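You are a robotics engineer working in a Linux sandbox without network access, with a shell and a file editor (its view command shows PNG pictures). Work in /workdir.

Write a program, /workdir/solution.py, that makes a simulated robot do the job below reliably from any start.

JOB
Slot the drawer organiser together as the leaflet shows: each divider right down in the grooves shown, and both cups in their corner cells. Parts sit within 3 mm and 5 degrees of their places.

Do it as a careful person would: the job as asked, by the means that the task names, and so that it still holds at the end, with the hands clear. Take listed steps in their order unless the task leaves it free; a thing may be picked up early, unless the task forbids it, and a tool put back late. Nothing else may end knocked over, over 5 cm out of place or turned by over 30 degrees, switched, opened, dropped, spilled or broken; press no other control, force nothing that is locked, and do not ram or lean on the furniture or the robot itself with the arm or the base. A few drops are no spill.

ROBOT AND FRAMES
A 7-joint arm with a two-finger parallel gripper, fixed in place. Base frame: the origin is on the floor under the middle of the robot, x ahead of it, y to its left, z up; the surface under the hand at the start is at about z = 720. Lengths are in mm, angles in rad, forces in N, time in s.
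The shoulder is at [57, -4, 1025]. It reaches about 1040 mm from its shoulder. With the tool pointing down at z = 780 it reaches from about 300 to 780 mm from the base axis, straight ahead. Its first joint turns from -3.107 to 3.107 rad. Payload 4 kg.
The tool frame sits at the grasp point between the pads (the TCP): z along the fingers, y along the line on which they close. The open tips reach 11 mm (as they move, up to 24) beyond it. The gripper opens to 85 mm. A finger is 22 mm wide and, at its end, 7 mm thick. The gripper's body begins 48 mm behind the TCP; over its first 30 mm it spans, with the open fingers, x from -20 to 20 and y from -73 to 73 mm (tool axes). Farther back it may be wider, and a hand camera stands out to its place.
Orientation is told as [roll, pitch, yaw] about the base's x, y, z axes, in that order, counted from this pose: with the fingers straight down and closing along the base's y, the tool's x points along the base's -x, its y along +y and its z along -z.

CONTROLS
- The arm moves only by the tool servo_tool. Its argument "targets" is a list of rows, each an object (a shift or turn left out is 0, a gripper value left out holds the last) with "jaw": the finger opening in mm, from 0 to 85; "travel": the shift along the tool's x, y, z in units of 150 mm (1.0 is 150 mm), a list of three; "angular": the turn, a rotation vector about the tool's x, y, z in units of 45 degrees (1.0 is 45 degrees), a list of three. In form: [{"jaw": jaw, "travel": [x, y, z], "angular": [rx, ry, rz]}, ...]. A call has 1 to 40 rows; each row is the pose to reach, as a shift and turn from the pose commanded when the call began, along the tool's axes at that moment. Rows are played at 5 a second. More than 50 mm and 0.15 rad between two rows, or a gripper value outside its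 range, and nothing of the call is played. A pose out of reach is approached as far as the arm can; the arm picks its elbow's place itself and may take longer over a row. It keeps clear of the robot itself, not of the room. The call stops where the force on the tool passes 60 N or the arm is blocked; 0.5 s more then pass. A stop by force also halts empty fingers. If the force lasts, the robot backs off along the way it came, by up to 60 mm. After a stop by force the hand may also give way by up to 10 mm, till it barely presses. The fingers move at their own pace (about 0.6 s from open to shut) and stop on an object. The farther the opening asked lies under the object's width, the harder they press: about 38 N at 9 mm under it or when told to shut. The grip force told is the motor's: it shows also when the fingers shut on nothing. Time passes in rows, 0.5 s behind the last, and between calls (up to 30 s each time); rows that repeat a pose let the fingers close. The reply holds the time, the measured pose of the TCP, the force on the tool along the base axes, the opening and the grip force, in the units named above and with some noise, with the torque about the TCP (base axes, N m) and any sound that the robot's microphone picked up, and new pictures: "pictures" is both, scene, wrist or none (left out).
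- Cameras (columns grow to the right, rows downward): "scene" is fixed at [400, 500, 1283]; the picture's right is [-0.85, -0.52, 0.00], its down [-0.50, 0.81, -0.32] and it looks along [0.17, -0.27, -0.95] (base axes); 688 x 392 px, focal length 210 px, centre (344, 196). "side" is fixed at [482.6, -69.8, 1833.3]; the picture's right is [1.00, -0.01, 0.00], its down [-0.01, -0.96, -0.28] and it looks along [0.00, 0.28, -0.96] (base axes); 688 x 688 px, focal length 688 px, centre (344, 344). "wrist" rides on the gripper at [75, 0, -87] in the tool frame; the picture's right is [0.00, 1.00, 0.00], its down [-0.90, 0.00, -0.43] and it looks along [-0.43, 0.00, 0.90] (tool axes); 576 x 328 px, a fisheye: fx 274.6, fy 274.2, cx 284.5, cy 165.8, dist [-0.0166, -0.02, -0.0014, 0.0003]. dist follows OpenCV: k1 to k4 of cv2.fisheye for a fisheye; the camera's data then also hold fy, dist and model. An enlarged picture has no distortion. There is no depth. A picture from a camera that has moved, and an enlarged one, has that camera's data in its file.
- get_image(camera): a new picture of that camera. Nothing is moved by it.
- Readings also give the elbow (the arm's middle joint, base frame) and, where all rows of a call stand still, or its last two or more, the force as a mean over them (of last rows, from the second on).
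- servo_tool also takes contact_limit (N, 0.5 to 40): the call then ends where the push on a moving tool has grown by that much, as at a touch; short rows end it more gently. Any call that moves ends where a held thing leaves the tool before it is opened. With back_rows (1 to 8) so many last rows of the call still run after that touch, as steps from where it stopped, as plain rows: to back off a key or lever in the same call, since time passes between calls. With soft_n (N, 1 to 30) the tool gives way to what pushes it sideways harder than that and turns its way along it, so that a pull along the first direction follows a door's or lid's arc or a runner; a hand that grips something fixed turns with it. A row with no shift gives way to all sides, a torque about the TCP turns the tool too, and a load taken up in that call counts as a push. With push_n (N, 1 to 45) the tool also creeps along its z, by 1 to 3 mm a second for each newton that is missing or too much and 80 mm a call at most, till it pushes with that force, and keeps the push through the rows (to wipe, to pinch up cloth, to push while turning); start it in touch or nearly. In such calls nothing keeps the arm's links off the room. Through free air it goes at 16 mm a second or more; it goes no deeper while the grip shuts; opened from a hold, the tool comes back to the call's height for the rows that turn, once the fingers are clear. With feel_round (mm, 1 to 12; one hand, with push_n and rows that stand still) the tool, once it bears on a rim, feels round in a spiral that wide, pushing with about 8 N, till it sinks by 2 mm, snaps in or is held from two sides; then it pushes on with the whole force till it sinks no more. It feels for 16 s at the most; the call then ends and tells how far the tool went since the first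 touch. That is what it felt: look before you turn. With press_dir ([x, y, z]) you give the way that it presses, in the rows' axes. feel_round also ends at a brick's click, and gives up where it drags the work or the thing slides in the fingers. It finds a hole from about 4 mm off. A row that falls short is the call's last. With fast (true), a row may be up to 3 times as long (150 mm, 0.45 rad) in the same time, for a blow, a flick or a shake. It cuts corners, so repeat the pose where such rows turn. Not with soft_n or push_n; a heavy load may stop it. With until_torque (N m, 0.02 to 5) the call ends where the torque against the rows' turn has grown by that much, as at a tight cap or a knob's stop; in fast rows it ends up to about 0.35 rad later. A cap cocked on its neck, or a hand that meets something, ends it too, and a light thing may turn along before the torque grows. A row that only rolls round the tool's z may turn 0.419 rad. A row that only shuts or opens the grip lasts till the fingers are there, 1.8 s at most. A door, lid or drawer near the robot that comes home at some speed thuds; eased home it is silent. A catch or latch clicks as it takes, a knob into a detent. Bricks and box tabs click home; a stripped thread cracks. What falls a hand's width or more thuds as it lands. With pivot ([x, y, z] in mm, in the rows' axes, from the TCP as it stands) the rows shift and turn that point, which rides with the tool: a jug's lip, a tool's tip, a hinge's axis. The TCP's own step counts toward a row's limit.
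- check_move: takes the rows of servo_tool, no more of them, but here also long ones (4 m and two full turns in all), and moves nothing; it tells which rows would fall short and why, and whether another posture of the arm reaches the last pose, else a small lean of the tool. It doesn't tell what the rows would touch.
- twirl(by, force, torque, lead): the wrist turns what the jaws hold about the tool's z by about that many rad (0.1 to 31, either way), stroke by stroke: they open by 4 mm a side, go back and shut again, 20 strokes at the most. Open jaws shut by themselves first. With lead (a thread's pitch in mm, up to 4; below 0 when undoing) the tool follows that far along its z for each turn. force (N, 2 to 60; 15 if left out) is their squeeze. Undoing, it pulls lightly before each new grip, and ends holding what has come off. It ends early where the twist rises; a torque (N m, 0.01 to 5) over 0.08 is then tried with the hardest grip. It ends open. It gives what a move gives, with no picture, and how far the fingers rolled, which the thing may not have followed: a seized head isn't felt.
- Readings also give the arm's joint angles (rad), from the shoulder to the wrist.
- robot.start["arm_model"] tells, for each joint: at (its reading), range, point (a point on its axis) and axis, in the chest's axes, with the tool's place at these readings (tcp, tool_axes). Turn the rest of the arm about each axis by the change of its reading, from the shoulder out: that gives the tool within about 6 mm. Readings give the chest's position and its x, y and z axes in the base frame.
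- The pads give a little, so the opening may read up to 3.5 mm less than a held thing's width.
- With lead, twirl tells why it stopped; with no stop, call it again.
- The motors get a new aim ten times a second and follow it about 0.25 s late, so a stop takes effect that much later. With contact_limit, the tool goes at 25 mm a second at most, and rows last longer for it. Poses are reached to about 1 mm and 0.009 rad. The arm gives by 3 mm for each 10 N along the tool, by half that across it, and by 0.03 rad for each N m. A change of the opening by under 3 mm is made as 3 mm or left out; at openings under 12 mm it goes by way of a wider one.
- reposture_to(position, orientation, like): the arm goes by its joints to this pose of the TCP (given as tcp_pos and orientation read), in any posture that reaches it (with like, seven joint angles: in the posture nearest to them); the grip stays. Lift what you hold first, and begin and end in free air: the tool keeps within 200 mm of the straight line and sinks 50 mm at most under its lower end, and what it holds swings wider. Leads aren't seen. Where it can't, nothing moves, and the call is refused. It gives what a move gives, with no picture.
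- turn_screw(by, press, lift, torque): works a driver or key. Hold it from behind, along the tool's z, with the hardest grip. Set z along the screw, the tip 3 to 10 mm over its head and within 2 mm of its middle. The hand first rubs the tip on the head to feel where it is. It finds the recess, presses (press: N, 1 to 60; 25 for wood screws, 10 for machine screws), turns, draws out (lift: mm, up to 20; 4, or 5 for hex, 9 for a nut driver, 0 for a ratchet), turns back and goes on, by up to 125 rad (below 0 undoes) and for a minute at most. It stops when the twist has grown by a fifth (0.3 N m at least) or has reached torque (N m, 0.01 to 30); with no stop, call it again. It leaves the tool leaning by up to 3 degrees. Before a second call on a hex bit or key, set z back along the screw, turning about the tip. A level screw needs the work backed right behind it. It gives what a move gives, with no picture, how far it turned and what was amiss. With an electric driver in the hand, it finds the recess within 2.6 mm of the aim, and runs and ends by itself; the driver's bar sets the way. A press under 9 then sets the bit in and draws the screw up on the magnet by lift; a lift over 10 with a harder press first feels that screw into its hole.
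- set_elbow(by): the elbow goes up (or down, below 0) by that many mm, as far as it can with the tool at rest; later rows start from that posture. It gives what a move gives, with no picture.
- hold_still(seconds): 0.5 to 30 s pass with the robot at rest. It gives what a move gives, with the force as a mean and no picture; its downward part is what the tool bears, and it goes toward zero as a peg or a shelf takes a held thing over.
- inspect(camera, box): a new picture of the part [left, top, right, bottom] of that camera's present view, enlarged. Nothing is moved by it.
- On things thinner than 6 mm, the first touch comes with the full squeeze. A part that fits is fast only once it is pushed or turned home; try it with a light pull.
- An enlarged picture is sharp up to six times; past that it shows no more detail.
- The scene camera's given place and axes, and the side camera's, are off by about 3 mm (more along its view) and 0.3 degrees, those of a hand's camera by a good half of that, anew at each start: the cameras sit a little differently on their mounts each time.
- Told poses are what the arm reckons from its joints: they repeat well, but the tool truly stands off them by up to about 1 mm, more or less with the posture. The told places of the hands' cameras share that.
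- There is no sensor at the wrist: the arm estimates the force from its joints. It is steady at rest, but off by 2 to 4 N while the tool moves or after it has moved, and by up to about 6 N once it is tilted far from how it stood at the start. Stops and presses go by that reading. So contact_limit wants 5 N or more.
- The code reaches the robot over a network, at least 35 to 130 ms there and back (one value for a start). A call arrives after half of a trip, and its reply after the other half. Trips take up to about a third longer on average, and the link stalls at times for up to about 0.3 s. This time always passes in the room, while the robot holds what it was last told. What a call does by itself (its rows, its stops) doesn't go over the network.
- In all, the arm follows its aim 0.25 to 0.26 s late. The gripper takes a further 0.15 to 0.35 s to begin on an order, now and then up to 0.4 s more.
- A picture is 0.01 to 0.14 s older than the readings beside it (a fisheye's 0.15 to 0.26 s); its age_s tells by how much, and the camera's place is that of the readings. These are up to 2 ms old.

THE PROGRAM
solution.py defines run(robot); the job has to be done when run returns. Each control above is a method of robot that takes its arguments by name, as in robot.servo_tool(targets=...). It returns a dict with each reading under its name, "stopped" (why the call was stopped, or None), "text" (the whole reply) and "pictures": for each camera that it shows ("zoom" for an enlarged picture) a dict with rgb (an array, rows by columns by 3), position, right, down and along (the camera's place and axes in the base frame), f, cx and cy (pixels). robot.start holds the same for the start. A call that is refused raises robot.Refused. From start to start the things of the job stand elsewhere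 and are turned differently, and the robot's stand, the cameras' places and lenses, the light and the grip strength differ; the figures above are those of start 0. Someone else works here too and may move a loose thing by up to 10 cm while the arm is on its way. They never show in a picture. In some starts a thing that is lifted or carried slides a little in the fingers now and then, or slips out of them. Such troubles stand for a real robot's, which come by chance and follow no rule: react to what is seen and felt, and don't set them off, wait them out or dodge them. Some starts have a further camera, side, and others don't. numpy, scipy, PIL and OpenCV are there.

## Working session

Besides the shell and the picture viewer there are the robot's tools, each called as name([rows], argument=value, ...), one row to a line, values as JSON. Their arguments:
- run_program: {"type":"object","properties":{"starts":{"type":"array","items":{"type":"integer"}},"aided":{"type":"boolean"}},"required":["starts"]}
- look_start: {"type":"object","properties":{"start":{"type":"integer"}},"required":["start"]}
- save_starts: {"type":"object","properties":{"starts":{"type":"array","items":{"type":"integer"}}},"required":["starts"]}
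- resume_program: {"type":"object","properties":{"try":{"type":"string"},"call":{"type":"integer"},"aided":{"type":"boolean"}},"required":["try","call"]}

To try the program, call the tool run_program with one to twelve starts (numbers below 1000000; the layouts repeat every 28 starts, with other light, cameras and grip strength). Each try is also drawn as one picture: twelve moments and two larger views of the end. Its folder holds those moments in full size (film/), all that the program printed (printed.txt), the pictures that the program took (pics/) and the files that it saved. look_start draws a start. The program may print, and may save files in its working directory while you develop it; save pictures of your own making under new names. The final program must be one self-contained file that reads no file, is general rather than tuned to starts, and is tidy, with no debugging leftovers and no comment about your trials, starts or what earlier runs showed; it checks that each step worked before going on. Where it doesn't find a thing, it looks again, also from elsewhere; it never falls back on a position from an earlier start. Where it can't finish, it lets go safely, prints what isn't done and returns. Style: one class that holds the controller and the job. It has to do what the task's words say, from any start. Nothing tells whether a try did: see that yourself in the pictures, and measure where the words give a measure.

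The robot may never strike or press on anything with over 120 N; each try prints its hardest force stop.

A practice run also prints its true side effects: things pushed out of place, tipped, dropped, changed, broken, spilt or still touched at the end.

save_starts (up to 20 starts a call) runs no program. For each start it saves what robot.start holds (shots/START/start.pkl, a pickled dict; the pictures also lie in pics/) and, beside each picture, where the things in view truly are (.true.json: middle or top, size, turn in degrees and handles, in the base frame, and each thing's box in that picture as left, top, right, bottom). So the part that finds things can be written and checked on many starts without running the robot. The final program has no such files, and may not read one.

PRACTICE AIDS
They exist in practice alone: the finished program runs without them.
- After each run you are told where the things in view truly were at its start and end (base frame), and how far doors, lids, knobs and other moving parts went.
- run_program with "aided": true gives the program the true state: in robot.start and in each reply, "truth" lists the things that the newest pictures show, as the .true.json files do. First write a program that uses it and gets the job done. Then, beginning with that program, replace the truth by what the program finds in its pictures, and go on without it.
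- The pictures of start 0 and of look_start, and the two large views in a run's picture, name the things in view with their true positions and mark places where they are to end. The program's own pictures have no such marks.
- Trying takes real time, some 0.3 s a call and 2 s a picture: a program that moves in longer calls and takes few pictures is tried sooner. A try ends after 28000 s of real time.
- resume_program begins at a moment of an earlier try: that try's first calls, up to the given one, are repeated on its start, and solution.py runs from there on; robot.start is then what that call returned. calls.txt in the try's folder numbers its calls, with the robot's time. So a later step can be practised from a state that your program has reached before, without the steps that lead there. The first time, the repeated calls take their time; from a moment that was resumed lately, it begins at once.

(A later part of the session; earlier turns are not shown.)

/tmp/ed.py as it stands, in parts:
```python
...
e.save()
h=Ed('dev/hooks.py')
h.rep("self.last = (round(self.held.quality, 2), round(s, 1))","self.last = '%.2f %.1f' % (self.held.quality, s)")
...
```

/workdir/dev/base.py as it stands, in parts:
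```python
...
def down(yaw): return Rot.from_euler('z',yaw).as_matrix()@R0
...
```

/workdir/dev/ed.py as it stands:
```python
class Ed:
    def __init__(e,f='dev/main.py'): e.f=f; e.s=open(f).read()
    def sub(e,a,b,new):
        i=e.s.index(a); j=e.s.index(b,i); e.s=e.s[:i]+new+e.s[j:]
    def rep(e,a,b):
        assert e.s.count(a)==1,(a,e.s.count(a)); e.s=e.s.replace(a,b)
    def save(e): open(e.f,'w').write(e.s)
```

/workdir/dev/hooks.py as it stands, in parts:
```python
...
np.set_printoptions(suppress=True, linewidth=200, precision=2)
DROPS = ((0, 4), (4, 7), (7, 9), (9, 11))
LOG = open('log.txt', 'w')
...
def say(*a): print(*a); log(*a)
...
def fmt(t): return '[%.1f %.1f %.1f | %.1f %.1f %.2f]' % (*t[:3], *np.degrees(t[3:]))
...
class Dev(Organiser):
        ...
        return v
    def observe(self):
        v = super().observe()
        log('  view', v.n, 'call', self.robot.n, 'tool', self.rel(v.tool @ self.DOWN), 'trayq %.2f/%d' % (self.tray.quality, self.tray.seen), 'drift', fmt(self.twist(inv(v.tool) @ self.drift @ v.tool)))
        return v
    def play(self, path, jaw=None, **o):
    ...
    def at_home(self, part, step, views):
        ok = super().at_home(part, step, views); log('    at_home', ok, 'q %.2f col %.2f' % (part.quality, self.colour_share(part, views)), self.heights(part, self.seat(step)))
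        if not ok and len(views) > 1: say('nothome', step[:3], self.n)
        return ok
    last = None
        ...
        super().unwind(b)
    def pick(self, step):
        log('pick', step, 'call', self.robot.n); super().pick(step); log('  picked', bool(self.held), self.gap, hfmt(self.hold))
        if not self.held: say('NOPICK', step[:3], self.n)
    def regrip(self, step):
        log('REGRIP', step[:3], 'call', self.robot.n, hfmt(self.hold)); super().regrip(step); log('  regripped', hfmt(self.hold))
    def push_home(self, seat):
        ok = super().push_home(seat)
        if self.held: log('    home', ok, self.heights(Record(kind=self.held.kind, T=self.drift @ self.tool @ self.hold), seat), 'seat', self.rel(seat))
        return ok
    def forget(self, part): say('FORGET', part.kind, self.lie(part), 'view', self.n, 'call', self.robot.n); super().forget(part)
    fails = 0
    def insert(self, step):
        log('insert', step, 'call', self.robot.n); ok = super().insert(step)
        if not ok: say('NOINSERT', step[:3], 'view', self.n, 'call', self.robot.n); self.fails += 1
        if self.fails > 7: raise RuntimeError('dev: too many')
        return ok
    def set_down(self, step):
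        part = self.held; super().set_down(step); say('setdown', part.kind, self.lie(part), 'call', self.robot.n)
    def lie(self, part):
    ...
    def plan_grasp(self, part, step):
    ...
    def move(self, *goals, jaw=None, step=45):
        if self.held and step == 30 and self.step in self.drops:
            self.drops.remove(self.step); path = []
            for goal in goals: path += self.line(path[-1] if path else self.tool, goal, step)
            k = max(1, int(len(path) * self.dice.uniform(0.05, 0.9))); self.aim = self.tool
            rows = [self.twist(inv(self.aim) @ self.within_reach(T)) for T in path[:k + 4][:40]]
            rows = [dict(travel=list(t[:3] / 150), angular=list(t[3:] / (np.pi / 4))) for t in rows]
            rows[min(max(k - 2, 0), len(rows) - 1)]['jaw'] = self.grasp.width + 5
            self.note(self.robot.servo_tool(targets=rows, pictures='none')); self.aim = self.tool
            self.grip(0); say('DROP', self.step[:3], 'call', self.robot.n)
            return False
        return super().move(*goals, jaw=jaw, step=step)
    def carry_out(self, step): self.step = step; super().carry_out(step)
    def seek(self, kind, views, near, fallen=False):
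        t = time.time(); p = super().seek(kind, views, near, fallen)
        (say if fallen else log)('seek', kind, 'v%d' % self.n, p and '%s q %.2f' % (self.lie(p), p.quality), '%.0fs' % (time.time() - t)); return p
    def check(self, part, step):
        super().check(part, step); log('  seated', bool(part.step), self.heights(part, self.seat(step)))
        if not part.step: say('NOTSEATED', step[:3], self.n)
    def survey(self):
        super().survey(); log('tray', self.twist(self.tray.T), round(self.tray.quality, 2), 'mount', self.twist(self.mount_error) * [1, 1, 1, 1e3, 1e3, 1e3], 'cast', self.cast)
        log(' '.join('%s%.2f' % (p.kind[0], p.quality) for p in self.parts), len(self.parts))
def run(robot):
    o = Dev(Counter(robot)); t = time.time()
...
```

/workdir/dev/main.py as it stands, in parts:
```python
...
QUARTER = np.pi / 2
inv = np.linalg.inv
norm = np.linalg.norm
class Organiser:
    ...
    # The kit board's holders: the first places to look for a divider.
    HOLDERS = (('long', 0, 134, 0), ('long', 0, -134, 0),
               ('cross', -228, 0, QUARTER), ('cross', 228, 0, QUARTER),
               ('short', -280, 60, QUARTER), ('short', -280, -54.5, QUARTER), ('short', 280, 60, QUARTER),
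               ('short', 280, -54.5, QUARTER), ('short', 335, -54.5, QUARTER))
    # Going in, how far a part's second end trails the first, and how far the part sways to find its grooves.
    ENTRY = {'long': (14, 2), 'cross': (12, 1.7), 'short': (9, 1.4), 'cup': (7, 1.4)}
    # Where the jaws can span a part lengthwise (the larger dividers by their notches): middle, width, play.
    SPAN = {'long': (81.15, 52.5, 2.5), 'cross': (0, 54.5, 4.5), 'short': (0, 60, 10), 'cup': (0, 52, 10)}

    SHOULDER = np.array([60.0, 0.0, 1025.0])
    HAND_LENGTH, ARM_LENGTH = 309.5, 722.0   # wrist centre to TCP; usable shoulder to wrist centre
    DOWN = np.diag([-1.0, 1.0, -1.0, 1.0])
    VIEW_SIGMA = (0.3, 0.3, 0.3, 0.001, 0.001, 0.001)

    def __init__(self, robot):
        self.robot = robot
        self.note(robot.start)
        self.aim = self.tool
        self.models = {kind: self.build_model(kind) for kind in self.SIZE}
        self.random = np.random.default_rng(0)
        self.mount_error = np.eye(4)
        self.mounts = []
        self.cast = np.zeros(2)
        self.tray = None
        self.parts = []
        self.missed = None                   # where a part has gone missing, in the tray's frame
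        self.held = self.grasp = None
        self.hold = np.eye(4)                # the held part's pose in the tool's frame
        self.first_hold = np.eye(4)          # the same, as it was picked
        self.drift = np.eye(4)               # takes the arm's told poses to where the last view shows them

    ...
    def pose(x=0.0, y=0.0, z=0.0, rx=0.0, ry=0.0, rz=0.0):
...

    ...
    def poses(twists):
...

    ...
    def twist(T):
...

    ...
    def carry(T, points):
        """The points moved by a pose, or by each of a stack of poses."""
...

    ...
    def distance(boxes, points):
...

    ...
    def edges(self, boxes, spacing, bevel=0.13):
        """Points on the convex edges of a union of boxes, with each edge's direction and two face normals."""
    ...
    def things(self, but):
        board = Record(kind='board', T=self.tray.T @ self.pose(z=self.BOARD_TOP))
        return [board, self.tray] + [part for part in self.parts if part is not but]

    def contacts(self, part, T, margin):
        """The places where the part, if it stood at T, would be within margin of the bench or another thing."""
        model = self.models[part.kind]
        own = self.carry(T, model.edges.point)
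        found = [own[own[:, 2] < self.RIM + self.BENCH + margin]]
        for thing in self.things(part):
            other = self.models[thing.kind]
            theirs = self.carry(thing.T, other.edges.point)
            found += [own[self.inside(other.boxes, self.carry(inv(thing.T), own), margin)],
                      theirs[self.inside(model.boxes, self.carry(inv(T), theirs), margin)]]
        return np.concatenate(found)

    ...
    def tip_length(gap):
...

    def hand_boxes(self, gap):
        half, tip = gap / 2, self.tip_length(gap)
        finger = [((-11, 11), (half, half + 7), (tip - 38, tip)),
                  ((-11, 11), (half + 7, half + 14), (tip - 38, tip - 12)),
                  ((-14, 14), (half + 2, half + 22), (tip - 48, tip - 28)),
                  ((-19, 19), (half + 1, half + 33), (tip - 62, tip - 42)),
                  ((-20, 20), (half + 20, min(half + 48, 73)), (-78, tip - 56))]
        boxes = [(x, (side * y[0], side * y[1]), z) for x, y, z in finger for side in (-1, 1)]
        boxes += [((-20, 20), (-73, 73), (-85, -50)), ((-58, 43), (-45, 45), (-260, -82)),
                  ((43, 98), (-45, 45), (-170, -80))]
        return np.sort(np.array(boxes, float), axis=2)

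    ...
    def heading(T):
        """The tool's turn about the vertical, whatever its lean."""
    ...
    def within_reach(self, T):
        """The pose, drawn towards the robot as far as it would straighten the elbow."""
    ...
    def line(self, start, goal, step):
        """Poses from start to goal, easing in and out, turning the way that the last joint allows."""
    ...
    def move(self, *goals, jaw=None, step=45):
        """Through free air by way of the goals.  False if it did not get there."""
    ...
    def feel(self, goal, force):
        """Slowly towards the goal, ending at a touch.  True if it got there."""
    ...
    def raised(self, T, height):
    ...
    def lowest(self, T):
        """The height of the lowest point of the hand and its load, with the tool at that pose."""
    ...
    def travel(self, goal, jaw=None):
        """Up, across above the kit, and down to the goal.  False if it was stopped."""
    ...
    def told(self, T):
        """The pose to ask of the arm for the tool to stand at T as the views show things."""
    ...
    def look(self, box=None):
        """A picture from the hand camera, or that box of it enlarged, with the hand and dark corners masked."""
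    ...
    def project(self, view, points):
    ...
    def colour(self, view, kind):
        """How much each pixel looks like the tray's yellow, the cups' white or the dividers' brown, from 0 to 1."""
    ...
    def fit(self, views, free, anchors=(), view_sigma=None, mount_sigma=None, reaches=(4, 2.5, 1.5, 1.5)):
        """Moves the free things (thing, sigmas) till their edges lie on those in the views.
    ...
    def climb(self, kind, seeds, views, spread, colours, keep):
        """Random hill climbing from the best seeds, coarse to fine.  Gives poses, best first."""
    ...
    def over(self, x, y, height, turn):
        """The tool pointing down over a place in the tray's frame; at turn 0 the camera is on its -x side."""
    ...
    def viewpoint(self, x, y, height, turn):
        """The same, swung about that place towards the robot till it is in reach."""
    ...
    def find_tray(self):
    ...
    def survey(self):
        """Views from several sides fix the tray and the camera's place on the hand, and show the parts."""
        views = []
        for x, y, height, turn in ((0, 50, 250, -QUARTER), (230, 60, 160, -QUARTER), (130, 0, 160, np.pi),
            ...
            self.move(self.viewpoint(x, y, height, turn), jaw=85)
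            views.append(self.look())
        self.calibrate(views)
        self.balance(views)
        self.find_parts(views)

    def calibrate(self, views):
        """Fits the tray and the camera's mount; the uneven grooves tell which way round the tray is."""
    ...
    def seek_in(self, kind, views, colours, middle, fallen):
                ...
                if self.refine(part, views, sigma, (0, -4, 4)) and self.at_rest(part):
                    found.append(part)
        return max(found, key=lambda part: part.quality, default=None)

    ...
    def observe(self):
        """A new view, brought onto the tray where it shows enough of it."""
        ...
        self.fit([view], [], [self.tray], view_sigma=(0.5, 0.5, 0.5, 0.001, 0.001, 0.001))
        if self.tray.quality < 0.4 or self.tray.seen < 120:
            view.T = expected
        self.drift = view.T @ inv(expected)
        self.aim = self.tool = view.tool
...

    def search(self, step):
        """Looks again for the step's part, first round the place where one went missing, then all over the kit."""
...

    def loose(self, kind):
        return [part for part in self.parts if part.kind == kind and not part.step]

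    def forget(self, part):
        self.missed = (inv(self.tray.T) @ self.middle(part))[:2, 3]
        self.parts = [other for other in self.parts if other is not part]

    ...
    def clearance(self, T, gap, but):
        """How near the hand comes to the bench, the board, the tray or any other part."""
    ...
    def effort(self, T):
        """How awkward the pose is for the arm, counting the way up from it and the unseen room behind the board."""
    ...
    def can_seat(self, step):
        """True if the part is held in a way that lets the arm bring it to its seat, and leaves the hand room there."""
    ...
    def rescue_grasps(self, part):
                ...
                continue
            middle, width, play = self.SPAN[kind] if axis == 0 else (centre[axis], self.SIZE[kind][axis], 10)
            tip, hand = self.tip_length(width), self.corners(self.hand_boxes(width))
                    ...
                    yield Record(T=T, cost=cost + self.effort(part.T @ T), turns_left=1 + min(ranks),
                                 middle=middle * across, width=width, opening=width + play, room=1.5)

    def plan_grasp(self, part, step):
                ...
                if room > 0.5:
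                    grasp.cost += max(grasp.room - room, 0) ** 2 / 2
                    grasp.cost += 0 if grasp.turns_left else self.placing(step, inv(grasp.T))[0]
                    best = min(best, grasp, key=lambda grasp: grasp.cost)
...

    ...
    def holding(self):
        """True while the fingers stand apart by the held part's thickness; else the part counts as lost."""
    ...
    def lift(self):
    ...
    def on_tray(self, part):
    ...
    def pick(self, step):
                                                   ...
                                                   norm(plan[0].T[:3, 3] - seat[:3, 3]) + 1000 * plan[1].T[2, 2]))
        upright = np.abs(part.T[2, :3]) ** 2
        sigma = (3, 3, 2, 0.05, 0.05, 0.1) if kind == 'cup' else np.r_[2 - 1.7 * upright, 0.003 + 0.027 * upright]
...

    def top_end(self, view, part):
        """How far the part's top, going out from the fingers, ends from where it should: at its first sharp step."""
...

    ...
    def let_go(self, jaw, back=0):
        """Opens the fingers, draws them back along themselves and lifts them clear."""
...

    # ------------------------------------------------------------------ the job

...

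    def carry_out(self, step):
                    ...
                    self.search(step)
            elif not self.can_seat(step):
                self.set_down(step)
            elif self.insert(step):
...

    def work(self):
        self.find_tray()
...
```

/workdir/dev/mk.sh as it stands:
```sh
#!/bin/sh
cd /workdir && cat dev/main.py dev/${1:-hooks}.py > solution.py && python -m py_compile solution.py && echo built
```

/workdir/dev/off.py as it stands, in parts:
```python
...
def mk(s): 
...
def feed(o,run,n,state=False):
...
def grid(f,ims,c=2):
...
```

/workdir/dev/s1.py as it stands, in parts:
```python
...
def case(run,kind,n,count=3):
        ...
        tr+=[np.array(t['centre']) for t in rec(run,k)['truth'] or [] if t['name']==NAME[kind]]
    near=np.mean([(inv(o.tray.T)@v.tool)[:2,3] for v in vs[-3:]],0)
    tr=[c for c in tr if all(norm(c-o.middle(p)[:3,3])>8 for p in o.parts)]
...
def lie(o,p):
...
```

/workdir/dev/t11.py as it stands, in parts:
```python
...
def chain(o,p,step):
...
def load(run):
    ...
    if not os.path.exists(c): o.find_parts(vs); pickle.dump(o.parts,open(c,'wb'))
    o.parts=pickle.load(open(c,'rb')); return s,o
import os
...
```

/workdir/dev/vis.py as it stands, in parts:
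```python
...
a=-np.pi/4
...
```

```bash
cd /workdir; export OMP_NUM_THREADS=1 OPENBLAS_NUM_THREADS=1
cat > dev/probe.py <<'E'


def run(robot):
    o = Organiser(robot); o.find_tray(); o.survey()
    tip = o.tip_length(60)
    def probe(x, y, turn, label):
        o.travel(o.told(o.over(x, y, tip + 4, turn)), jaw=60)
        o.observe(); o.move(o.told(o.over(x, y, tip + 2, turn)))
        ok = o.feel(o.told(o.over(x, y, tip - 38.5, turn)), 6)
        p = inv(o.tray.T) @ o.drift @ o.tool
        print(label, ok, 'depth %.1f' % (tip - p[2, 3]), 'off %.1f %.1f' % (p[0, 3] - x, p[1, 3] - y), np.round(o.reply['wrist_force']), o.gap)
        o.move(o.told(o.over(x, y, tip + 4, turn)), step=15)
    for d in (7.5, 9, 11, 14, 17, 20, 23):
        probe(-88, -94 + d + 30, np.pi, 'out %s' % d)
    for d in (12, 14):
        probe(-88, -94 + d, -QUARTER, 'side %s' % d)
E
sh dev/mk.sh probe
```

```text
built
```

run_program(starts=[168], aided=true)

```text
start 168: the program ran to its end; ended at 105 s after 61 calls; force stops 0; side effects: none; picture: runs/019_start168/film.png
truly, at the start (base frame, mm): long divider middle [439.0, 100.0, 752.0], turned -45.0 degrees; cross divider middle [373.0, 356.0, 752.0], turned -45.0 degrees; square cup middle [290.0, 550.0, 752.0], turned -63.0 degrees; long divider middle [629.0, 289.0, 752.0], turned -45.0 degrees; cross divider middle [695.0, 33.0, 752.0], turned -45.0 degrees; square cup middle [867.0, 15.0, 759.0], turned 126.0 degrees; short divider middle [378.0, 435.0, 752.0], turned -45.0 degrees; short divider middle [297.0, 353.0, 752.0], turned -45.0 degrees; short divider middle [774.0, 39.0, 752.0], turned -45.0 degrees; short divider middle [693.0, -43.0, 752.0], turned -45.0 degrees; short divider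 middle [732.0, -81.0, 752.0], turned -45.0 degrees; bamboo drawer tray middle [534.0, 194.0, 754.0], turned -45.0 degrees; organiser kit board middle [534.0, 194.0, 732.0], turned -45.0 degrees
truly, at the end (base frame, mm): long divider middle [439.0, 100.0, 752.0], turned -45.0 degrees; cross divider middle [373.0, 356.0, 752.0], turned -45.0 degrees; square cup middle [290.0, 550.0, 752.0], turned -63.0 degrees; long divider middle [629.0, 289.0, 752.0], turned -45.0 degrees; cross divider middle [695.0, 33.0, 752.0], turned -45.0 degrees; square cup middle [867.0, 15.0, 759.0], turned 126.0 degrees; short divider middle [378.0, 435.0, 752.0], turned -45.0 degrees; short divider middle [297.0, 353.0, 752.0], turned -45.0 degrees; short divider middle [774.0, 39.0, 752.0], turned -45.0 degrees; short divider middle [693.0, -43.0, 752.0], turned -45.0 degrees; short divider middle [732.0, -81.0, 752.0], turned -45.0 degrees; bamboo drawer tray middle [533.0, 194.0, 754.0], turned -45.0 degrees; organiser kit board middle [534.0, 194.0, 732.0], turned -45.0 degrees; organiser leaflet middle [817.0, 370.0, 853.0], turned -46.0 degrees
out 7.5 False depth 5.6 off 0.1 0.3 [1. 1. 2.] 60.4
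out 9 False depth 5.2 off 0.3 0.2 [ 1. -0.  1.] 60.4
out 11 False depth 6.9 off -0.0 0.4 [1. 0. 1.] 60.0
out 14 True depth 37.9 off -0.4 1.3 [4. 2. 3.] 60.0
out 17 True depth 38.6 off 0.2 -0.2 [ 2. -1.  1.] 60.0
out 20 True depth 38.5 off 0.3 0.8 [ 2. -1.  1.] 60.0
out 23 True depth 38.2 off 0.1 -0.0 [ 2. -1.  1.] 60.0
side 12 True depth 38.2 off -0.1 0.4 [2. 1. 2.] 60.4
side 14 True depth 39.0 off -0.4 -0.3 [2. 1. 2.] 60.0
```

```bash
cd /workdir; export OMP_NUM_THREADS=1 OPENBLAS_NUM_THREADS=1
cat > dev/d5.py <<'E'
from off import *
o=mk(146); v=feed(o,'017_start146',71,True); v.T=v.told
ims=[]
for overlay in (0,1):
    k=5; im=cv2.resize(np.clip(np.asarray(v.lens['rgb'])*1.8,0,255).astype(np.uint8),None,fx=k,fy=k,interpolation=cv2.INTER_CUBIC)
    if overlay:
        h=o.gap/2; tip=o.tip_length(o.gap)
        for x,col in((11,(255,0,0)),(6,(0,255,255))):
          for dz in (0,5,10,20,30,40):
            for dy in (0,7,14):
                p=(o.project(v,o.carry(v.tool,np.array([[x,h+dy,tip-dz]])))[0]+.5)*k-.5
                cv2.circle(im,tuple(int(a) for a in p),2,col,-1)
    ims.append(im[180*k:310*k,280*k:385*k])
grid('/tmp/a.png',ims,2); print(o.gap)
E
python dev/d5.py
```

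```text
18.8
```

View /tmp/a.png

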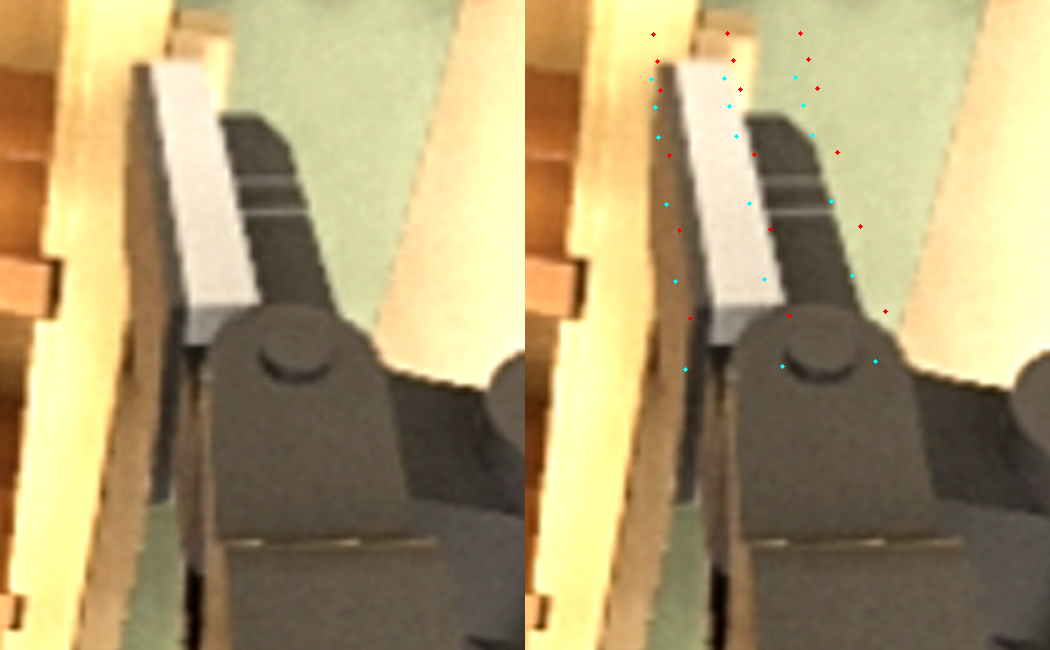

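```bash
cd /workdir; export OMP_NUM_THREADS=1 OPENBLAS_NUM_THREADS=1
cat > dev/probe.py <<'E'


def run(robot):
    o = Organiser(robot); o.find_tray(); o.survey()
    def probe(x, y, gap, label, lean=0, top=-25, bottom=-47):
        tip = o.tip_length(gap)
        at = lambda z: o.told(o.over(x, y, z, np.pi) @ o.pose(ry=lean) @ o.pose(z=-tip))
        o.travel(at(top + 11 * abs(np.sin(lean))), jaw=gap)
        o.observe(); o.move(at(top + 11 * abs(np.sin(lean))))
        ok = o.feel(at(bottom), 6)
        p = inv(o.tray.T) @ o.drift @ o.tool @ o.pose(z=tip)
        print(label, ok, 'model tip at %.1f' % (p[2, 3] - 11 * abs(np.sin(lean))), 'off %.1f %.1f' % (p[0, 3] - x, p[1, 3] - y), np.round(o.reply['wrist_force']), o.gap)
        o.move(at(10), step=15)
    for gap in (0, 15, 40, 60, 85):
        probe(-60, 0, gap, 'floor gap %s' % gap)
    probe(-60, 0, 60, 'lean', 0.6)
    probe(-88, -94 + 3 + 30, 60, 'rim pad', top=6)
    probe(-88, -94 + 9 + 30, 60, 'rim back', top=6)
    probe(-88, -94 + 12.5 + 30, 60, 'rim back 12.5', top=6, bottom=-38)
    import pickle
    o.travel(o.over(-60, 0, 80, np.pi), jaw=30)
    v = o.look([260, 150, 420, 328]); pickle.dump((v.lens, v.T, v.tool, o.gap), open('finger.pkl', 'wb'))
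E
sh dev/mk.sh probe
```

```text
built
```

run_program(starts=[168], aided=true)

```text
start 168: the program ran to its end; ended at 105 s after 65 calls; force stops 0; side effects: none; picture: runs/020_start168/film.png
truly, at the start (base frame, mm): long divider middle [439.0, 100.0, 752.0], turned -45.0 degrees; cross divider middle [373.0, 356.0, 752.0], turned -45.0 degrees; square cup middle [290.0, 550.0, 752.0], turned -63.0 degrees; long divider middle [629.0, 289.0, 752.0], turned -45.0 degrees; cross divider middle [695.0, 33.0, 752.0], turned -45.0 degrees; square cup middle [867.0, 15.0, 759.0], turned 126.0 degrees; short divider middle [378.0, 435.0, 752.0], turned -45.0 degrees; short divider middle [297.0, 353.0, 752.0], turned -45.0 degrees; short divider middle [774.0, 39.0, 752.0], turned -45.0 degrees; short divider middle [693.0, -43.0, 752.0], turned -45.0 degrees; short divider middle [732.0, -81.0, 752.0], turned -45.0 degrees; bamboo drawer tray middle [534.0, 194.0, 754.0], turned -45.0 degrees; organiser kit board middle [534.0, 194.0, 732.0], turned -45.0 degrees
truly, at the end (base frame, mm): long divider middle [439.0, 100.0, 752.0], turned -45.0 degrees; cross divider middle [373.0, 356.0, 752.0], turned -45.0 degrees; square cup middle [290.0, 550.0, 752.0], turned -63.0 degrees; long divider middle [629.0, 289.0, 752.0], turned -45.0 degrees; cross divider middle [695.0, 33.0, 752.0], turned -45.0 degrees; square cup middle [867.0, 15.0, 759.0], turned 126.0 degrees; short divider middle [378.0, 435.0, 752.0], turned -45.0 degrees; short divider middle [297.0, 353.0, 752.0], turned -45.0 degrees; short divider middle [774.0, 39.0, 752.0], turned -45.0 degrees; short divider middle [693.0, -43.0, 752.0], turned -45.0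 degrees; short divider middle [732.0, -81.0, 752.0], turned -45.0 degrees; bamboo drawer tray middle [534.0, 194.0, 754.0], turned -45.0 degrees; organiser kit board middle [534.0, 194.0, 732.0], turned -45.0 degrees; organiser leaflet middle [817.0, 370.0, 853.0], turned -46.0 degrees
floor gap 0 False model tip at -40.3 off 0.4 0.8 [1. 0. 2.] 0.0
floor gap 15 False model tip at -40.1 off -0.4 0.5 [1. 0. 2.] 14.8
floor gap 40 False model tip at -39.5 off -0.3 0.5 [ 2. -1.  3.] 40.0
floor gap 60 False model tip at -39.8 off -0.5 0.9 [ 1. -1.  3.] 60.0
floor gap 85 False model tip at -40.6 off -0.9 0.4 [ 2. -1.  3.] 85.2
lean False model tip at -39.3 off -1.4 0.6 [-1. -1.  5.] 60.0
rim pad False model tip at 0.2 off 0.1 0.1 [2. 0. 2.] 60.0
rim back False model tip at -6.0 off 0.1 0.3 [2. 0. 2.] 60.0
rim back 12.5 False model tip at -10.3 off 0.2 0.5 [ 2. -0.  1.] 60.0
```

```bash
cd /workdir; export OMP_NUM_THREADS=1 OPENBLAS_NUM_THREADS=1
cat > dev/d5.py <<'E'
from off import *
o=mk(168); lens,T,tool,gap=pickle.load(open('runs/020_start168/finger.pkl','rb')); v=Record(lens=lens,T=T)
im=np.clip(np.asarray(lens['rgb'])*1.6,0,255).astype(np.uint8).copy(); h=gap/2; tip=o.tip_length(gap)
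def poly(pts,col):
    p=o.project(v,o.carry(tool,np.array([(x,h+dy,tip-dz) for x,dy,dz in pts],float))); cv2.polylines(im,[np.rint(p).astype(np.int32)],False,col,1)
poly([(11,0,38),(11,0,0),(11,7,0),(11,7,38)],(255,0,0))
for x,col in ((6.5,(0,255,255)),):
    poly([(x,7,5.5),(x,9,6),(x,11,7),(x,12.5,10.3),(x,14,30),(x,15.3,38)],col)
print(im.shape); save('/tmp/a.png',cv2.resize(im,None,fx=600/im.shape[0],fy=600/im.shape[0],interpolation=cv2.INTER_AREA))
E
python dev/d5.py
```

```text
(576, 576, 3)
```

View /tmp/a.png

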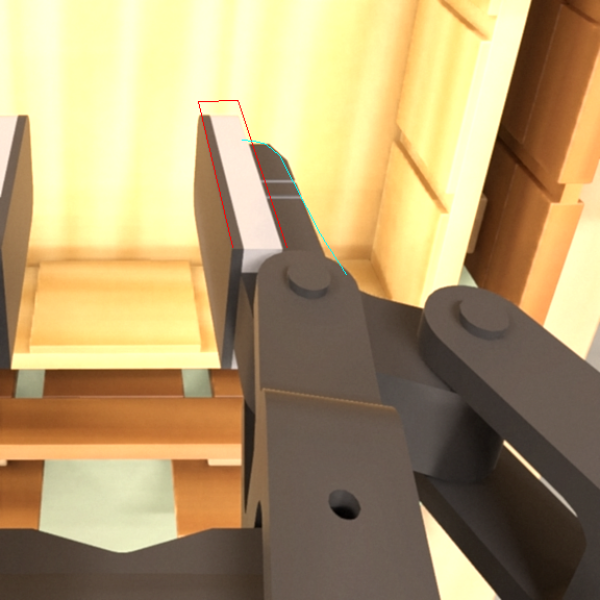

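```bash
cd /workdir; export OMP_NUM_THREADS=1 OPENBLAS_NUM_THREADS=1
cat > /tmp/e4.py <<'E'
import sys; sys.path.insert(0,'dev')
from ed import Ed
e=Ed()
e.sub("                  ((-11, 11), (half + 7, half + 14)","                  ((-20, 20), (half + 20",
"""                  ((-7.5, 7.5), (half + 7, half + 14), (tip - 38, tip - 6)),
                  ((-20, 20), (half + 1, half + 17), (tip - 62, tip - 38.5)),
                  ((-15, 15), (half + 17, half + 33), (tip - 62, tip - 44)),
""")
e.rep("        self.tray = None\n","        self.tray = self.board = None\n")
e.sub("        board = Record(kind='board'","\n    def contacts","        return [self.board, self.tray] + [part for part in self.parts if part is not but]\n")
e.rep("        self.calibrate(views)\n","        self.calibrate(views)\n        self.board = Record(kind='board', T=self.tray.T @ self.pose(z=self.BOARD_TOP))\n")
e.rep("""                    found.append(part)
""","""                    part.quality *= min(part.seen / len(self.models[kind].edges.point), 1) if fallen else 1
                    found.append(part)
""")
e.rep("        if self.tray.quality < 0.4 or self.tray.seen < 120:\n            view.T = expected\n",
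"""        if self.tray.quality < 0.45 or self.tray.seen < 120:
            view.T = expected
            if self.tray.seen > 300:
                self.follow_tray(view)
""")
e.rep("    def observe(self):",'''    def follow_tray(self, view):
        """Seeks the tray round its old place; if it has been shifted, its parts have gone along."""
        seeds = self.tray.T @ self.poses(self.random.uniform(-1, 1, (8000, 6)) * [110, 110, 0, 0, 0, 0.4])
        T = self.climb('tray', seeds, [view], np.array([8, 8, 0, 0, 0, 0.04]), [self.colour(view, 'tray')], keep=80)[0]
        before, self.tray.T = self.tray.T, T
        self.fit([view], [(self.tray, (5, 5, 0.01, 1e-5, 1e-5, 0.03))])
        if self.tray.quality < 0.6:
            self.tray.T = before
        for part in self.parts:
            if part.step:
                part.T = self.tray.T @ inv(before) @ part.T

    def observe(self):''')
e.sub("    def search(","    def loose",'''    def look_round(self, place, height):
        """Views from three sides of a place in the tray's frame."""
        views = []
        for turn in (0, -QUARTER, np.pi):
            self.travel(self.viewpoint(*np.clip(place, (-430, -170), (380, 110)), height, turn), jaw=85)
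            views.append(self.observe())
        return views

    def search(self, step):
        """Looks again for the step's part, first where one went missing, then all over the kit."""
        kind = step[0]
        places = [self.missed] * (self.missed is not None) + [(x, y) for x in (0, -280, 280) for y in (70, -90)]
        self.missed = None
        for place in places:
            part = self.seek(kind, self.look_round(place, 190), place, fallen=True)
            if part:
                place = self.place_of(part)
                views = self.look_round(place, 150 if kind == 'long' else 110)
                part = self.seek(kind, views, place, fallen=True)
            if part and part.quality > 0.6:
                self.parts.append(part)
                if norm(part.T[:3, 3] - self.seat(step)[:3, 3]) < 5:
                    self.at_home(part, step, views)
                return
        if not self.loose(kind):
            raise RuntimeError(f'no {kind} was found')

    def place_of(self, part):
        return (inv(self.tray.T) @ self.middle(part))[:2, 3]

''')
e.rep("        self.missed = (inv(self.tray.T) @ self.middle(part))[:2, 3]\n","        self.missed = self.place_of(part)\n")
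e.rep("""                    grasp.cost += max(grasp.room - room, 0) ** 2 / 2
""","""                    grasp.cost += max(grasp.room - room, 0) ** 2 / 2
""")
e.rep("width=width, opening=width + play, room=1.5)","width=width, opening=width + play, room=2.5)")
e.rep("'short': (0, 60, 10), 'cup': (0, 52, 10)}","'short': (0, 60, 7), 'cup': (0, 52, 10)}")
e.rep("self.SIZE[kind][axis], 10)","self.SIZE[kind][axis], 8)")
e.sub("    def pick(","        upright = np.abs",'''    def pick(self, step):
        """Takes a part for the step: one that lies on the tray, else the handiest.  Makes room where none can be had."""
        loose, seat = self.loose(step[0]), self.seat(step)
        loose = [part for part in loose if self.on_tray(part)] or loose
        plans = [(part, self.plan_grasp(part, step)) for part in loose]
        plans = [(part, grasp) for part, grasp in plans if grasp]
        if plans:
            self.take(step, *min(plans, key=lambda plan: (
                plan[1].turns_left, norm(plan[0].T[:3, 3] - seat[:3, 3]) + 1000 * plan[1].T[2, 2])))
        elif self.drag(loose[0], step) or self.take_out_neighbour(loose[0]):
            self.forget(loose[0])
        else:
            raise RuntimeError(f'there is no way to grip a {step[0]}')

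    def take(self, step, part, grasp):
        """Grips and lifts the part, after a close look at it."""
        kind = part.kind
''')
e.rep("    def top_end(",'''    def fingertips(self, point, *more):
        """A pose that puts the shut fingertips on the point, turned for room there and at more points, or None."""
        choices = []
        for turn in np.arange(8) * np.pi / 4:
            T = self.within_reach(self.pose(*point) @ self.pose(rz=turn + self.heading(self.over(0, 0, 0, 0))) @ self.DOWN)
            choices.append(T)
        return choices

    def drag(self, part, step):
        """Presses the shut fingertips on a part and draws it to where it can be gripped.  False if there is no such place."""
        start, middle = part.T, self.middle(part)
        top = middle[:3, 3] + [0, 0, (np.divide(self.SIZE[part.kind], 2 * np.abs(middle[2, :3]) + 1e-9)).min()]
        choices = []
        for length, angle in product((12, 25, 40, 60), np.arange(8) * np.pi / 4):
            shift = (self.tray.T @ self.pose(rz=angle))[:3, 0] * length
            if any(len(self.contacts(part, self.pose(*shift * share + [0, 0, 1.5]) @ start, -1)) for share in (0.3, 0.6, 1.1)):
                continue
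            part.T = self.pose(*shift) @ start
            grasp = self.plan_grasp(part, step)
            for turn in np.arange(4) * QUARTER if grasp else ():
                T = self.touching(top, turn)
                if min(self.clearance(T, 0, part), self.clearance(self.pose(*shift) @ T, 0, part)) > 2:
                    choices.append((grasp.cost + self.effort(T) + abs(length - 25) / 25, T, shift))
        cost, T, shift = min(choices, key=lambda choice: choice[0], default=(np.inf, None, None))
        part.T = start
        if cost < np.inf and self.travel(self.told(self.raised(T, 15)), jaw=0) and not self.feel(self.told(self.raised(T, -8)), 8):
            self.play(self.line(self.aim, self.pose(*shift) @ self.aim, 4), push_n=10)
            part.T = self.pose(*shift) @ start
            self.lift()
        return cost < np.inf

    def take_out_neighbour(self, part):
        """Lifts out the nearest placed part that nothing locks in, and sets it down.  False if there is none."""
        middle = self.middle(part)[None, :3, 3]
        for other in sorted(self.parts, key=lambda other: self.distance(self.models[other.kind].boxes, self.carry(inv(other.T), middle))):
            grasp = other.step and other.kind != 'long' and self.plan_grasp(other, other.step)
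            if grasp and len(self.contacts(part, part.T, 30)):
                step = other.step
                self.take(step, other, grasp)
                if self.holding():
                    other.step = None
                    self.set_down(step)
                return True
        return False

    def top_end(''')
e.sub("    def fingertips(","    def drag(",'''    def touching(self, point, turn):
        """The pose that puts the shut fingertips down on the point, leaning as far as the arm's reach needs it."""
        x, y, z = self.carry(inv(self.tray.T), point[None])[0]
        T = self.viewpoint(x, y, z + self.tip_length(0), turn)
        T[:3, 3] = point - self.tip_length(0) * T[:3, 2]
        return T

''')
e.rep("""            grasp = other.step and other.kind != 'long' and self.plan_grasp(other, other.step)
            if grasp and len(self.contacts(part, part.T, 30)):
""","""            grasp = self.on_tray(part) and other.step and other.kind != 'long' and self.plan_grasp(other, other.step)
            if grasp:
""")
e.rep("            elif not self.can_seat(step):\n","            elif part.kind != step[0] or not self.can_seat(step):\n")
e.sub("    # ------------------------------------------------------------------ the job","    def carry_out",'''    def press(self, step):
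        """Presses the shut fingertips on the step's seat near both ends.  Gives the heights felt, from the right one."""
        kind, heights = step[0], []
        for end in (-1, 1):
            reach = {'long': 140, 'cross': 66, 'short': 12, 'cup': 24.5}[kind]
            point = (self.seat(step) @ self.pose(end * reach))[:3, 3]
            T = min((self.touching(point, turn) for turn in np.arange(4) * QUARTER), key=self.effort)
            self.travel(self.told(self.raised(T, 30)), jaw=0)
            self.feel(self.told(self.raised(T, -10)), 20)
            heights.append((self.drift @ self.tool)[2, 3] - T[2, 3] - 11 * abs(T[2, 0]))
            self.lift()
        return np.array(heights)

    # ------------------------------------------------------------------ the job

    def done(self, step):
        return any(part.step == step for part in self.parts)

''')
e.s=e.s[:e.s.index("    def work(self):")]+'''    def review(self):
        """Looks over the placed parts, presses on any that does not look home, and gives up those that are not."""
        views = []
        for x in (-110, 0, 130):
            self.travel(self.viewpoint(x, 0, 130, -QUARTER), jaw=85)
            views.append(self.observe())
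        for part in [part for part in self.parts if part.step]:
            if not self.at_home(part, part.step, views) and not -6 < self.press(part.step).max() < 3:
                step, part.step = part.step, None
                if part.kind == 'long':
                    raise RuntimeError('a long divider is no longer right down')
                self.check(part, step)

    def withdraw(self):
        """Puts down what is still held and lifts the hand clear."""
        if self.holding():
            try:
                self.set_down(next(step for step in self.PLAN if step[0] == self.held.kind))
            except RuntimeError:
                self.feel(self.raised(self.tool, self.RIM + self.BENCH - self.lowest(self.tool)), 8)
        if self.holding():
            self.let_go(self.grasp.opening)
        self.move(self.raised(self.tool, max(self.RIM + 130 - self.lowest(self.tool), 0)))

    def work(self):
        try:
            self.find_tray()
            self.survey()
            for _ in range(3):
                for step in self.PLAN:
                    if not self.done(step):
                        self.carry_out(step)
                self.review()
                if all(map(self.done, self.PLAN)):
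                    break
        except (RuntimeError, self.robot.Refused) as trouble:
            print(f'Stopped: {trouble}.')
        self.withdraw()
        for kind, x, y, _ in [step for step in self.PLAN if not self.done(step)]:
            print(f'Not done: the {kind} part at {x:.0f}, {y:.0f} mm in the tray.')


def run(robot):
    Organiser(robot).work()
'''
e.save()
h=Ed('dev/hooks.py')
h.rep("""        (say if fallen else log)('seek', kind, 'v%d' % self.n, p and '%s q %.2f' % (self.lie(p), p.quality), '%.0fs' % (time.time() - t)); return p
""","""        (say if fallen else log)('seek', kind, 'v%d' % self.n, p and '%s q %.2f' % (self.lie(p), p.quality), '%.0fs' % (time.time() - t)); return p
    def drag(self, part, step):
        was = self.lie(part); ok = super().drag(part, step); say('drag', ok, was, '->', self.lie(part), 'call', self.robot.n); return ok
    def take_out_neighbour(self, part): say('NEIGHBOUR call', self.robot.n); return super().take_out_neighbour(part)
    def follow_tray(self, view):
        T = self.tray.T; super().follow_tray(view); say('FOLLOW', self.n, fmt(self.twist(inv(T) @ self.tray.T)), round(self.tray.quality, 2))
    def press(self, step): h = super().press(step); say('PRESS', step[:3], h); return h
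""")
h.rep("        if not ok and len(views) > 1: say('nothome', step[:3], self.n)\n","        if not ok and len(views) > 1: say('nothome', step[:3], self.n, 'q %.2f' % part.quality)\n")
h.rep("        if not ok: say('NOINSERT', step[:3], 'view', self.n, 'call', self.robot.n); self.fails += 1\n        if self.fails > 7","        if not ok and self.held and self.gap > 2: say('NOINSERT', step[:3], 'view', self.n, 'call', self.robot.n); self.fails += 1\n        if self.fails > 9")
h.rep("say('FORGET', part.kind, self.lie(part),","(log if part is self.held else say)('FORGET', part.kind, self.lie(part),")
h.rep("for T in path[:k + 4][:40]]","for T in path[:k + 2][:40]]")
h.rep("DROPS = ((0, 4), (4, 7), (7, 9), (9, 11))","DROPS = ((0, 4), (4, 7), (7, 8), (8, 9), (9, 11))")
h.save()
E
python /tmp/e4.py && sh dev/mk.sh
cat > dev/t13.py <<'E'
from s1 import *
from t11 import chain
for run,kind,n,k in (('018_start165','short',59,7),('018_start163','short',67,8),('018_start164','long',15,1))[int(sys.argv[1])::2]:
    o,vs,near,tr=case(run,kind,n); o.board=Record(kind='board',T=o.tray.T@o.pose(z=-45))
    p=o.seek(kind,vs,tr[:2],True); print(run,tr,p and (lie(o,p),p.quality,p.seen))
    if p: o.parts.append(p); print(chain(o,p,o.PLAN[k]))
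E
sed -i "s/    near=np.mean/    o.board=Record(kind='board',T=o.tray.T@o.pose(z=-45))\n    near=np.mean/" dev/s1.py
sed -i "s/    o.parts=pickle.load(open(c,'rb')); return/    o.board=Record(kind='board',T=o.tray.T@o.pose(z=-45)); o.parts=pickle.load(open(c,'rb')); return/" dev/t11.py
(python dev/t13.py 0 > /tmp/o0 2>&1 & (python dev/t13.py 1; python dev/t12.py 1) > /tmp/o1 2>&1; wait); cat /tmp/o0 /tmp/o1 | cut -c1-200
```

```text
built
018_start165 [  3.92  -4.   -36.99] ('(3 -5 -37 up 0.01 -1.00 0.02)', np.float64(0.7550535077288941), 285)
 NONE 8s
018_start164 [  9.26 146.27 -30.95] ('(-161 185 -39 up -0.00 -0.51 0.86)', np.float64(0.2788860991252396), 507)
 [w10 c10 tilt34 1s]
018_start163 [ 29.54 -60.94   6.07] ('(7 -75 -18 up -0.07 0.14 -0.99)', np.float64(0.3615221987315011), 76)
 [w6 c7 tilt8 3s]
9 long (-51 92 0 yaw -33)  [w52 c14 tilt35 1s] ->(-316 -99 -25 up1 tilt55 2s) [w10 c0 tilt0 0s]
118 cross (27 -62 0 yaw -122)  [w54 c12 tilt40 2s] ->(-131 -29 20 up1 tilt50 3s) [w8 c0 tilt0 0s]
122 long (75 117 0 yaw -166)  [w52 c13 tilt35 1s] ->(-314 -49 -25 up1 tilt55 2s) [w10 c1 tilt0 0s]
127 cross (-158 95 0 yaw 3)  [w54 c14 tilt45 1s] ->(-140 -51 20 up1 tilt45 3s) [w8 c0 tilt0 0s]
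132 cross (-12 111 0 yaw -28)  [w54 c14 tilt45 1s] ->(-108 -83 20 up1 tilt45 2s) [w8 c0 tilt0 0s]
135 cross (102 -19 0 yaw 132)  [w54 c12 tilt40 1s] ->(-47 -44 20 up1 tilt50 3s) [w8 c0 tilt0 0s]
139 long (-82 -22 0 yaw 59)  [w52 c12 tilt35 2s] ->(-316 -99 -25 up1 tilt55 3s) [w10 c1 tilt0 0s]
```

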